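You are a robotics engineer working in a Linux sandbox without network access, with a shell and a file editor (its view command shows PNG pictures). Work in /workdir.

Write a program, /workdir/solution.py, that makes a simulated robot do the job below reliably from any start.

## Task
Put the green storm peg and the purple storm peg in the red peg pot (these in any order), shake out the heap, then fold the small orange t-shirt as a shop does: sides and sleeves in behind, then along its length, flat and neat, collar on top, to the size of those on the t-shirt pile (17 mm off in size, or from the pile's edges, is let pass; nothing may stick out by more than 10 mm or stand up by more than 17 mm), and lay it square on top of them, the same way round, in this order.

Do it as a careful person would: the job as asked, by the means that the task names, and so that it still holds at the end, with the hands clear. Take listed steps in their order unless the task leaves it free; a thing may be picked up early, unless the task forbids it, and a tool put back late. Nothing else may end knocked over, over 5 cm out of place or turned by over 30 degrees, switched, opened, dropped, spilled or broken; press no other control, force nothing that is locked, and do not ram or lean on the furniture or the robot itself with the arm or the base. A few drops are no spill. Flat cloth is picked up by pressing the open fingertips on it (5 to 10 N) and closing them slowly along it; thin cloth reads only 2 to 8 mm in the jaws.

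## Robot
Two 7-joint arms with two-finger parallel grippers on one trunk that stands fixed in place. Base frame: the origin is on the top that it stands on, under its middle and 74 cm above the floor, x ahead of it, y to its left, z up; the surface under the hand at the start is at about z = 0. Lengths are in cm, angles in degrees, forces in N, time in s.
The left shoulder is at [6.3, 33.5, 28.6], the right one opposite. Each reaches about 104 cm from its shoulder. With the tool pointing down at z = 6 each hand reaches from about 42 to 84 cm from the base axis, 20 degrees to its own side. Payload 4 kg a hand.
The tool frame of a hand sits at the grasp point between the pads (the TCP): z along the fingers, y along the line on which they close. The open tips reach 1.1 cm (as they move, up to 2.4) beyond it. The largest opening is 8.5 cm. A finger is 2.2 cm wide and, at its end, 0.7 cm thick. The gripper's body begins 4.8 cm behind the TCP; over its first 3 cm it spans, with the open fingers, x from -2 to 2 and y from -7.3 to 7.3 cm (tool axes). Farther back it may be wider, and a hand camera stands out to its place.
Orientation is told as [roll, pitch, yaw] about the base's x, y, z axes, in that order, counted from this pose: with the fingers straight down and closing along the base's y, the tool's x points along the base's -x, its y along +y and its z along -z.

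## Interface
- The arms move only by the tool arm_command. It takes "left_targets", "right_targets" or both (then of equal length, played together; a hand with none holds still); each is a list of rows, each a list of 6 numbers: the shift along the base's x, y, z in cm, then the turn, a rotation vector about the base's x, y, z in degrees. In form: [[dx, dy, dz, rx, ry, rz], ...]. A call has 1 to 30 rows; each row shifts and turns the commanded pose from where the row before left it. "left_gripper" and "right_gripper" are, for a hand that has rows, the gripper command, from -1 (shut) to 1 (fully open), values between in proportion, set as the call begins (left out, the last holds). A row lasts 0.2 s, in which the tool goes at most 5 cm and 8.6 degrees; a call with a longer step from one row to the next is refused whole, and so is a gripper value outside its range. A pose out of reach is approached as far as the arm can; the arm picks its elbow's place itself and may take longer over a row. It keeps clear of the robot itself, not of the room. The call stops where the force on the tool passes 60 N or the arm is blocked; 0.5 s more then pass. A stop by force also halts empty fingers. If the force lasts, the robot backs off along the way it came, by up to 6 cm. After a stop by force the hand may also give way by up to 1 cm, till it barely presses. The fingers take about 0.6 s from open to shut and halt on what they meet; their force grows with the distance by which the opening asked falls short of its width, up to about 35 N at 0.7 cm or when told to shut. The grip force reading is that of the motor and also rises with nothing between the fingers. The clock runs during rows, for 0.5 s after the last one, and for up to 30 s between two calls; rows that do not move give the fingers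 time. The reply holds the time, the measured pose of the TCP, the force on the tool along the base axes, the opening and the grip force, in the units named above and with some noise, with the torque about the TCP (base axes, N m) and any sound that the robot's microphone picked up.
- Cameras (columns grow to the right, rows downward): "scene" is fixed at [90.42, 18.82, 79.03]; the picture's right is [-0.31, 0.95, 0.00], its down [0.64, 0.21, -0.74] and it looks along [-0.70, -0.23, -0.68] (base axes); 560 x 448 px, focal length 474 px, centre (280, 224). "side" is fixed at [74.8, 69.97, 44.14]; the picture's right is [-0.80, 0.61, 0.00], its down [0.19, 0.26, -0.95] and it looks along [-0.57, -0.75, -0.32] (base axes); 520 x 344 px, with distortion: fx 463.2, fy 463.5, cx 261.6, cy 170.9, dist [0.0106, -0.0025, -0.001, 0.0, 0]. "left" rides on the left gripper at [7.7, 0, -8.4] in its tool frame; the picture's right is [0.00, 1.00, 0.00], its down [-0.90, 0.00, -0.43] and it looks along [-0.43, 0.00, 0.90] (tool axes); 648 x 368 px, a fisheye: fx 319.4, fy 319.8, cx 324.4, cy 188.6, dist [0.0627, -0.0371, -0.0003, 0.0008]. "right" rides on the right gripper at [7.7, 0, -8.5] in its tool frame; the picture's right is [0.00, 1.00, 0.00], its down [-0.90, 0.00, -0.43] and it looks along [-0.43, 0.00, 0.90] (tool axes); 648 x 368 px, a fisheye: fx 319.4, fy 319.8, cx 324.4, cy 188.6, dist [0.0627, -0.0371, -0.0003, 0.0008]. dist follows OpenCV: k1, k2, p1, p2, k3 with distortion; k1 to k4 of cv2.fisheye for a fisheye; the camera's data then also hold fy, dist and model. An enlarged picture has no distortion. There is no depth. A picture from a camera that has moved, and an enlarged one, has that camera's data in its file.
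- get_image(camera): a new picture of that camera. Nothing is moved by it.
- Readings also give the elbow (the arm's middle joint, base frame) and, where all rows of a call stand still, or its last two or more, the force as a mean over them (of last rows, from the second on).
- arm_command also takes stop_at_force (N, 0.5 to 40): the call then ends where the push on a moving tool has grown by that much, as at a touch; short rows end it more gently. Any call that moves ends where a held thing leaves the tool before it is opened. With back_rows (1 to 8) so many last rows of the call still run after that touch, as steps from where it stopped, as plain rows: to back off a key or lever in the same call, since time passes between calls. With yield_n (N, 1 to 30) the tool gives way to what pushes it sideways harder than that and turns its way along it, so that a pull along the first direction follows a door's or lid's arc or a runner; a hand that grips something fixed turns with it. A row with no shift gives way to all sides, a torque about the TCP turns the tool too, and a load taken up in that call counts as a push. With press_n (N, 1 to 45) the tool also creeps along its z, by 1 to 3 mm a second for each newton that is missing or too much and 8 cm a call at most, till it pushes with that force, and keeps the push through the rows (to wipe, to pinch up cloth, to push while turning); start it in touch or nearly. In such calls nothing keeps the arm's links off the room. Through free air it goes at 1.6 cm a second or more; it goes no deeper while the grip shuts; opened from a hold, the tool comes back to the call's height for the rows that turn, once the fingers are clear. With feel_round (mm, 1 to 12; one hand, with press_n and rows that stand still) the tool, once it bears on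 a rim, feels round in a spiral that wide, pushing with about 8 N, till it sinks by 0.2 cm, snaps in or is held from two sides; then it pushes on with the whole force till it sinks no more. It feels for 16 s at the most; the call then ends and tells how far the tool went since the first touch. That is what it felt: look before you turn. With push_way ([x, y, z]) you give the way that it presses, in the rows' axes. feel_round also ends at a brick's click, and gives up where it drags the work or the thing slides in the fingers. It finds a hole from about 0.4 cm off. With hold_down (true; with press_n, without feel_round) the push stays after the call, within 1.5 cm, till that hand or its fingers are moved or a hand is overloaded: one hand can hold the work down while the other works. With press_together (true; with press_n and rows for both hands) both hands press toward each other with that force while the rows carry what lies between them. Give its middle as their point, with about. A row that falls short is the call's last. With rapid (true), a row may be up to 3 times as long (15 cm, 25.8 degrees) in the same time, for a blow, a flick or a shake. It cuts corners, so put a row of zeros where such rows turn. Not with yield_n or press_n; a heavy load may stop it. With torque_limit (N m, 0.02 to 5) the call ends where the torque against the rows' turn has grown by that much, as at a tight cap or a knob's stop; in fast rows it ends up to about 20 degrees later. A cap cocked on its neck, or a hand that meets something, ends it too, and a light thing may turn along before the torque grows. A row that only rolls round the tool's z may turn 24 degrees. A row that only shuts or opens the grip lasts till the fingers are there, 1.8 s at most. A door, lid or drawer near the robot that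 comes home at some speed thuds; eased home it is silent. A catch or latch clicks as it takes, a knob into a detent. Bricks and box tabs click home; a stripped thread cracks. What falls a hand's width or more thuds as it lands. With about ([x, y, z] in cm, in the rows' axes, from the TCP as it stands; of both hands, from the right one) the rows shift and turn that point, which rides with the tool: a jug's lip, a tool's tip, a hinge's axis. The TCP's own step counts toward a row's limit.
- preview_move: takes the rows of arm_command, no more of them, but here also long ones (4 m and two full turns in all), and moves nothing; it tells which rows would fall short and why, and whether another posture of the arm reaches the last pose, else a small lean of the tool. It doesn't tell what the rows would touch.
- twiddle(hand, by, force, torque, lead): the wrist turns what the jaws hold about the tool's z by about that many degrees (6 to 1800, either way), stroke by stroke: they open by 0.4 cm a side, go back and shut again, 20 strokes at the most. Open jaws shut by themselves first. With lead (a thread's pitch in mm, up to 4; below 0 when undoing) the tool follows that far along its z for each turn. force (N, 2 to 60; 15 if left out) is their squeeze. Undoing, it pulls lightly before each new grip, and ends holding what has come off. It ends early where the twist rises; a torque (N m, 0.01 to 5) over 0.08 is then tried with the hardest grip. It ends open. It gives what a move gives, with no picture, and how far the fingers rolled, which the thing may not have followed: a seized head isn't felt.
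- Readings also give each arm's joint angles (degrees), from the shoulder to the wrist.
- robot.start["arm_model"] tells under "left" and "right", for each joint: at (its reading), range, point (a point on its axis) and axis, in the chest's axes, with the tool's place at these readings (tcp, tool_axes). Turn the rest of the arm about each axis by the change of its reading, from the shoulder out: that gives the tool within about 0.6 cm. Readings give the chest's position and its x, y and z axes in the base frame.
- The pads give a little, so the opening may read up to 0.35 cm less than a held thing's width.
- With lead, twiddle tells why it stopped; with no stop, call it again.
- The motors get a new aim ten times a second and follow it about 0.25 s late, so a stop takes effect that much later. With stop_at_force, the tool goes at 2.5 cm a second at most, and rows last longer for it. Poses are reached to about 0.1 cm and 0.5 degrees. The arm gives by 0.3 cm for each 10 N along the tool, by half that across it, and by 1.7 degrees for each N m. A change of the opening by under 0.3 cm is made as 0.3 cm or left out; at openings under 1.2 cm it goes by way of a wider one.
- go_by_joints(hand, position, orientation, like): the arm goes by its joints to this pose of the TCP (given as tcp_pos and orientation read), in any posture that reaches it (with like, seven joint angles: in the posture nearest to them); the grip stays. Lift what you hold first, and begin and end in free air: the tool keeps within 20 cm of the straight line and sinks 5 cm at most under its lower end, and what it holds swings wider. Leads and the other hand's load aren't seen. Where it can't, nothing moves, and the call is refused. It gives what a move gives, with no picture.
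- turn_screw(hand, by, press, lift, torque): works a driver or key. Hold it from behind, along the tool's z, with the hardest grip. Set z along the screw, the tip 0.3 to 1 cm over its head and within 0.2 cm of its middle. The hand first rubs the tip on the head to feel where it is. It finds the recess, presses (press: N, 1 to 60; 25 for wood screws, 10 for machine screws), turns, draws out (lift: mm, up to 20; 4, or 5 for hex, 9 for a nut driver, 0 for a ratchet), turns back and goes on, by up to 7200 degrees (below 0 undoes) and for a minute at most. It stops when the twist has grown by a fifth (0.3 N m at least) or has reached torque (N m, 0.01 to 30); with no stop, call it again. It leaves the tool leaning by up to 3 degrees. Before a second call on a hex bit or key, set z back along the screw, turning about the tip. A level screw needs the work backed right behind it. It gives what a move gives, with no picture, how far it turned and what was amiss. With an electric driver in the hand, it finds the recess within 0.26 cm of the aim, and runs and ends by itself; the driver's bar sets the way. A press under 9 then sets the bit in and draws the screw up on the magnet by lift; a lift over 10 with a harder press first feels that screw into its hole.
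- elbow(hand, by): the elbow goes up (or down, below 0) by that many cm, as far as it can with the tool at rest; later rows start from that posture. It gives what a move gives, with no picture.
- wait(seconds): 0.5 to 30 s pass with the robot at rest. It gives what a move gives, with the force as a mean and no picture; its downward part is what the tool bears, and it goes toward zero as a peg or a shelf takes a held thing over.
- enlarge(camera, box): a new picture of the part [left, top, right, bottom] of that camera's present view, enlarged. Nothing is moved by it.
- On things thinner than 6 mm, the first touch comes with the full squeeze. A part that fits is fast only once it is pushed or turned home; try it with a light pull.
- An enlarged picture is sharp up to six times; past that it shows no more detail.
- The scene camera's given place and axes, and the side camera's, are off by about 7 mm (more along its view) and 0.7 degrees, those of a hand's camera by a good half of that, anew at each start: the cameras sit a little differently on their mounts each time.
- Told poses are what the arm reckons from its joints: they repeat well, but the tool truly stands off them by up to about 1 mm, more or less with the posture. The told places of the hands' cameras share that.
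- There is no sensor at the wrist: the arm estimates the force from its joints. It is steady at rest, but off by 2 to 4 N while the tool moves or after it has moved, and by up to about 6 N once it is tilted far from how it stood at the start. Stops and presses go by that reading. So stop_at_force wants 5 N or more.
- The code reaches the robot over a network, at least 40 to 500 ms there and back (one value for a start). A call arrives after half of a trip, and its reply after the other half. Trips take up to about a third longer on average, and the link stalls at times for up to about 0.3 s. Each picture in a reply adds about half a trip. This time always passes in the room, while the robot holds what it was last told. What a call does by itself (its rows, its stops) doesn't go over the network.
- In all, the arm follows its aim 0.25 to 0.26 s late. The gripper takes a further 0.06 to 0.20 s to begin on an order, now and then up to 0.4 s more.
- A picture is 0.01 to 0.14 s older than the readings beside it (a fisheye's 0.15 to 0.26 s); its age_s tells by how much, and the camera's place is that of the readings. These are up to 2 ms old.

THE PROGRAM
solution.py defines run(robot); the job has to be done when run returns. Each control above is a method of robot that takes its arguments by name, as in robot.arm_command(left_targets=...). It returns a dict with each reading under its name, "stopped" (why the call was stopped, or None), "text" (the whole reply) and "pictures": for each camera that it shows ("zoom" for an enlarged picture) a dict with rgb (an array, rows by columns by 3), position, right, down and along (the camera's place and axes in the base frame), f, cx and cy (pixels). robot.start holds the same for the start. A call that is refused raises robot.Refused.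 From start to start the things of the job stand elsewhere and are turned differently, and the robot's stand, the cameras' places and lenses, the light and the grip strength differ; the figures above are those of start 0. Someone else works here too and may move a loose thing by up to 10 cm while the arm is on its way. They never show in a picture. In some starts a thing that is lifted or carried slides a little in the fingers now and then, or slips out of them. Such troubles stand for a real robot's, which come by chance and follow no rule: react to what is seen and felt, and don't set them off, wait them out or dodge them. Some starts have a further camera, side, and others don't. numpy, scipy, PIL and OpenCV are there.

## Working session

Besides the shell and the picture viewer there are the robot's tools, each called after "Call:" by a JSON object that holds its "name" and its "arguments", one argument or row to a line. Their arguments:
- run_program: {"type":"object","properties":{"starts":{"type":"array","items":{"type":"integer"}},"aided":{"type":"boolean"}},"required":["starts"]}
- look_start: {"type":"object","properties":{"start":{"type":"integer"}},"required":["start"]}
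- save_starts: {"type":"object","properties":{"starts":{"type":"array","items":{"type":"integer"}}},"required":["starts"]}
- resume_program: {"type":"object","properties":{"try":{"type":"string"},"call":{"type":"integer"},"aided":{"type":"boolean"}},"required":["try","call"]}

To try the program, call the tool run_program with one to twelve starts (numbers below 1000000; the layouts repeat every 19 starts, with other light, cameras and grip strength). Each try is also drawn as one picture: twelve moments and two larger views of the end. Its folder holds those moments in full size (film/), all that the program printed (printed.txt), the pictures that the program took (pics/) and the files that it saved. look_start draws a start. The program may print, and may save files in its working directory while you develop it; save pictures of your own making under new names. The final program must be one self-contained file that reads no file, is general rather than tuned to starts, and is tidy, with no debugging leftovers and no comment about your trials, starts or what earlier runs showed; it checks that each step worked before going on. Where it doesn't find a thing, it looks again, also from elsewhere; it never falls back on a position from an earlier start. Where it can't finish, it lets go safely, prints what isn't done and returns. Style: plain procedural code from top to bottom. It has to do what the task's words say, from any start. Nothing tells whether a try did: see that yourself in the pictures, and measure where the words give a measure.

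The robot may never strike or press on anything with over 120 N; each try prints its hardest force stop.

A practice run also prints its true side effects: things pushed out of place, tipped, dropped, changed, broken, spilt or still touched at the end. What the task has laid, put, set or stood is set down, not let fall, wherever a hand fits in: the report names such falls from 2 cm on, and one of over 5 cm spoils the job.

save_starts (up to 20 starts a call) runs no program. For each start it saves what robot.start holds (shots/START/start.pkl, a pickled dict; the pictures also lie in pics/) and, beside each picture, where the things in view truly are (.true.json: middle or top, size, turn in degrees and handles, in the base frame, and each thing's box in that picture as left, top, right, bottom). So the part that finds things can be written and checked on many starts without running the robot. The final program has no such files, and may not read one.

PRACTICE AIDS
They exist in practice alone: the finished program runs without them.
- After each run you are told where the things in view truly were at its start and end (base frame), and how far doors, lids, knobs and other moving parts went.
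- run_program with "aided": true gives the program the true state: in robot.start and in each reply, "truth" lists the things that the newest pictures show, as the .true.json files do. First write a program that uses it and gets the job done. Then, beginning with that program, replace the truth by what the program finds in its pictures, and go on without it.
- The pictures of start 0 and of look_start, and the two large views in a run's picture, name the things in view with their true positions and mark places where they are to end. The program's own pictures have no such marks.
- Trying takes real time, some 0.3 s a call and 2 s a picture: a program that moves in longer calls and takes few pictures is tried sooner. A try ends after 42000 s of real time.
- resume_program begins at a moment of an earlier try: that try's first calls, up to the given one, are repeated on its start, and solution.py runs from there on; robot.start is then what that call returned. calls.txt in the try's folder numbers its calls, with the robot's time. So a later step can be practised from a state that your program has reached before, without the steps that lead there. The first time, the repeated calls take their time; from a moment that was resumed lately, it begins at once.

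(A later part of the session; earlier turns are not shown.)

View /workdir/v/a.png

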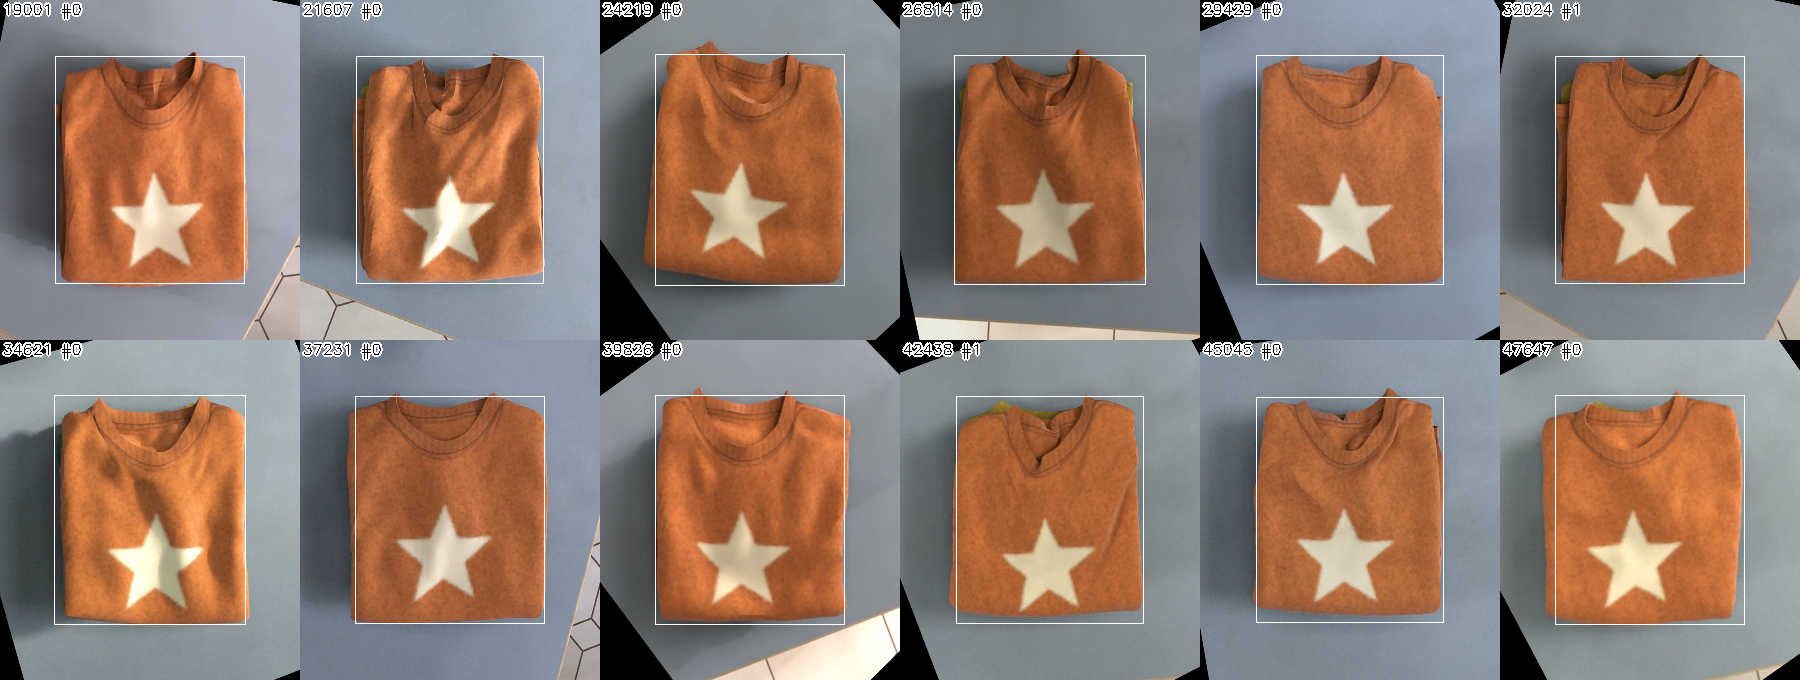

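View /workdir/runs/027_start32024/film.png

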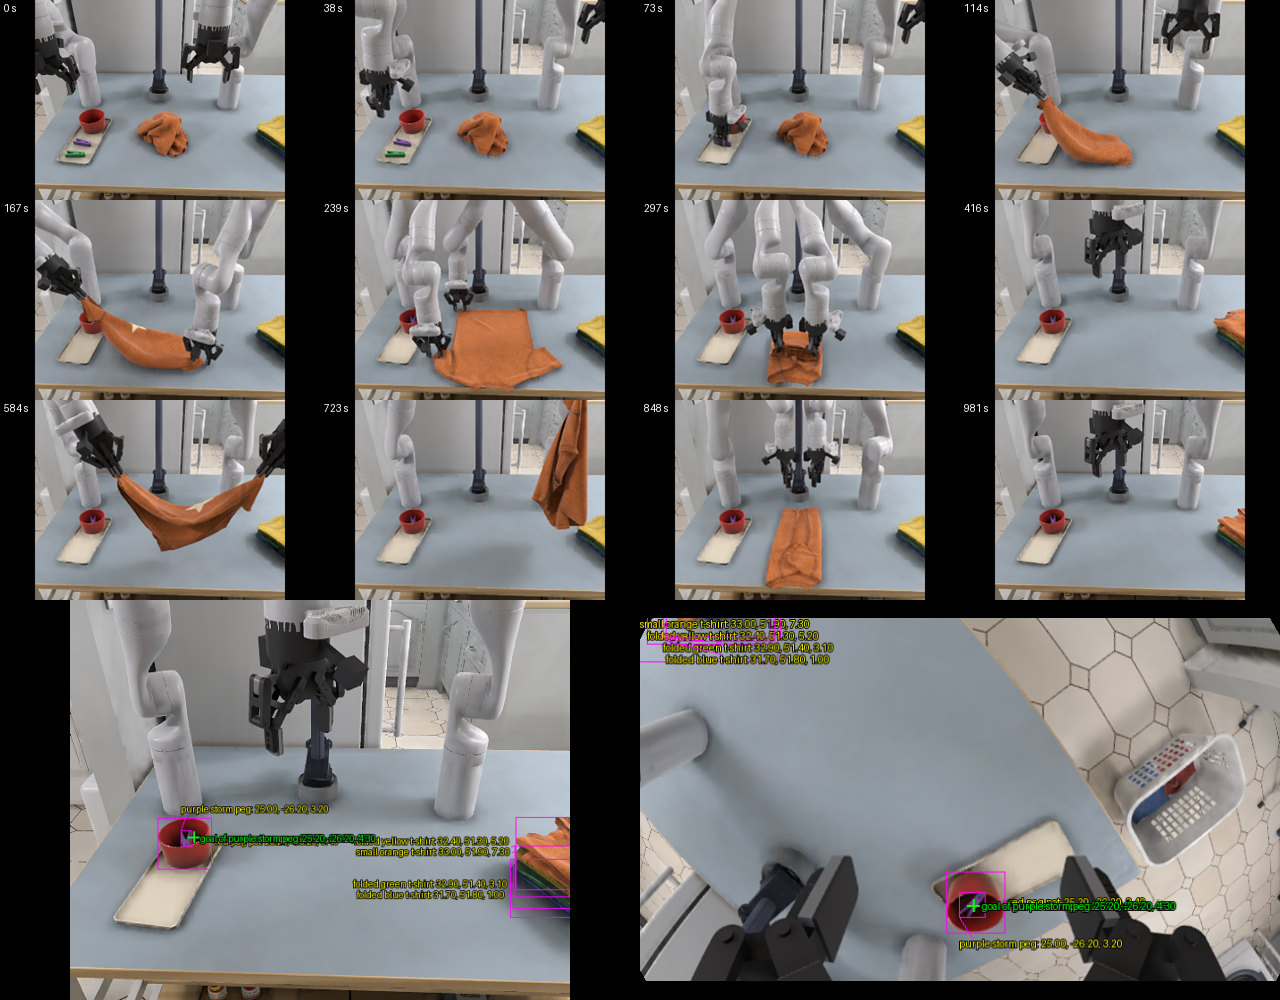

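```bash
cd /workdir; cmp solution.py runs/027_start19001/solution.py && echo same; grep -n -E "open\(|imread|imwrite|pickle|truth|#D|np\.load|np\.save" solution.py; grep -n "print(" solution.py; grep -n "#" solution.py | cut -c1-170
```

```text
same
389:def shows_print(cam, mask):
587:            print("Trying again:", trouble)
860:                if shows_print(cam, mask):
868:            print("Trying again:", trouble)
1166:        print("Trying again:", max(flaws, key=flaws.get))
1181:    print("Not done: " + "; ".join(undone) if undone else "Done.")
20:TIP = 2.3  # the fingertips' reach beyond the TCP
23:PATIENCE = 2200  # the time after which nothing is begun anew
25:readings = {}  # the robot's latest
26:mounts = {hand: np.zeros(6) for hand in HANDS}  # each hand camera's shift and turn on its mount
27:table = {}  # where things were last seen
34:# ---------------------------------------------------------------- arms
167:# ---------------------------------------------------------------- cameras
169:PX = 5  # pixels per cm in views from above
173:# Hue range, least saturation.
230:        points, looks = sift.detectAndCompute(grey[:len(grey) * 2 // 3 - 10], None)  # above the fingers
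252:# ---------------------------------------------------------------- shapes
328:# ---------------------------------------------------------------- things
378:    collar = heading if ahead <= behind else -heading  # the neck leaves its end emptier
379:    return middle + 0.3 * collar, collar * turn(-1.5), length + 0.9, width + 0.8  # the rim is rounded and a little uneven
393:# The shirt's left half, from the middle of the neck to the middle of the hem; the collar points along +1.
410:# ---------------------------------------------------------------- looking round
483:# ---------------------------------------------------------------- pegs
524:        # The hand leans as it will have to in the pot, so that the peg comes down level.
594:# ---------------------------------------------------------------- handling cloth
602:    with suppress(Setback):  # the shirt may cover it
700:# ---------------------------------------------------------------- shaking out
787:        whole = tip > 52 and abs(slope[30:50] - 32).max() < 25  # a sleeve that is folded or twisted has to hang free
799:    end = begin + (35 if sleeves or misfit < 11 else 29)  # what may be a bunch has to stay on the table
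849:            # A tip on the hand's own side leads to the same face up again, one on the other side to the other face.
873:# ---------------------------------------------------------------- folding
895:    room = (table[hand] - (origin + heading * cuff.real).imag) * side - 4.3  # keeps the fingers off the tray and the pile
915:    widths = table["pile"][3] - np.array([0.4, 2.8])  # narrower at the hem, which is to lie hidden
959:    # The lean brings the outer finger down to the table, where it gathers the lowest layer too.
964:    short = min(2 * table["pile"][2] + hem, 3.7) + 9.6  # the roll of the fold and the pleat take up some length
969:# ---------------------------------------------------------------- onto the pile
971:GRIP_LINE = 7.1  # from the middle of the folded shirt to each hand
983:    # The inner finger gathers the hem, and the outer one the shoulder that lies under it.
989:    fold = pile + collar * (0.75 - length / 2)  # where the folded end is to lie
1003:    lean = np.clip(1.8 * (over_pile(hang + brush, 0)["right"][0] - 21.5), -20, 0)  # keeps the right arm off the trunk
1004:    fold += collar * lean / 20  # leaning fingers brush the shirt a little farther along
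1013:# ---------------------------------------------------------------- checking and neatening
1015:FINE = 10  # pixels per cm in close views
1149:# ---------------------------------------------------------------- the job
1164:        if max(flaws.values()) < min(0.75 + 0.4 * spent, 1) or spent > 1:  # a narrow pass is redone while there is time
```

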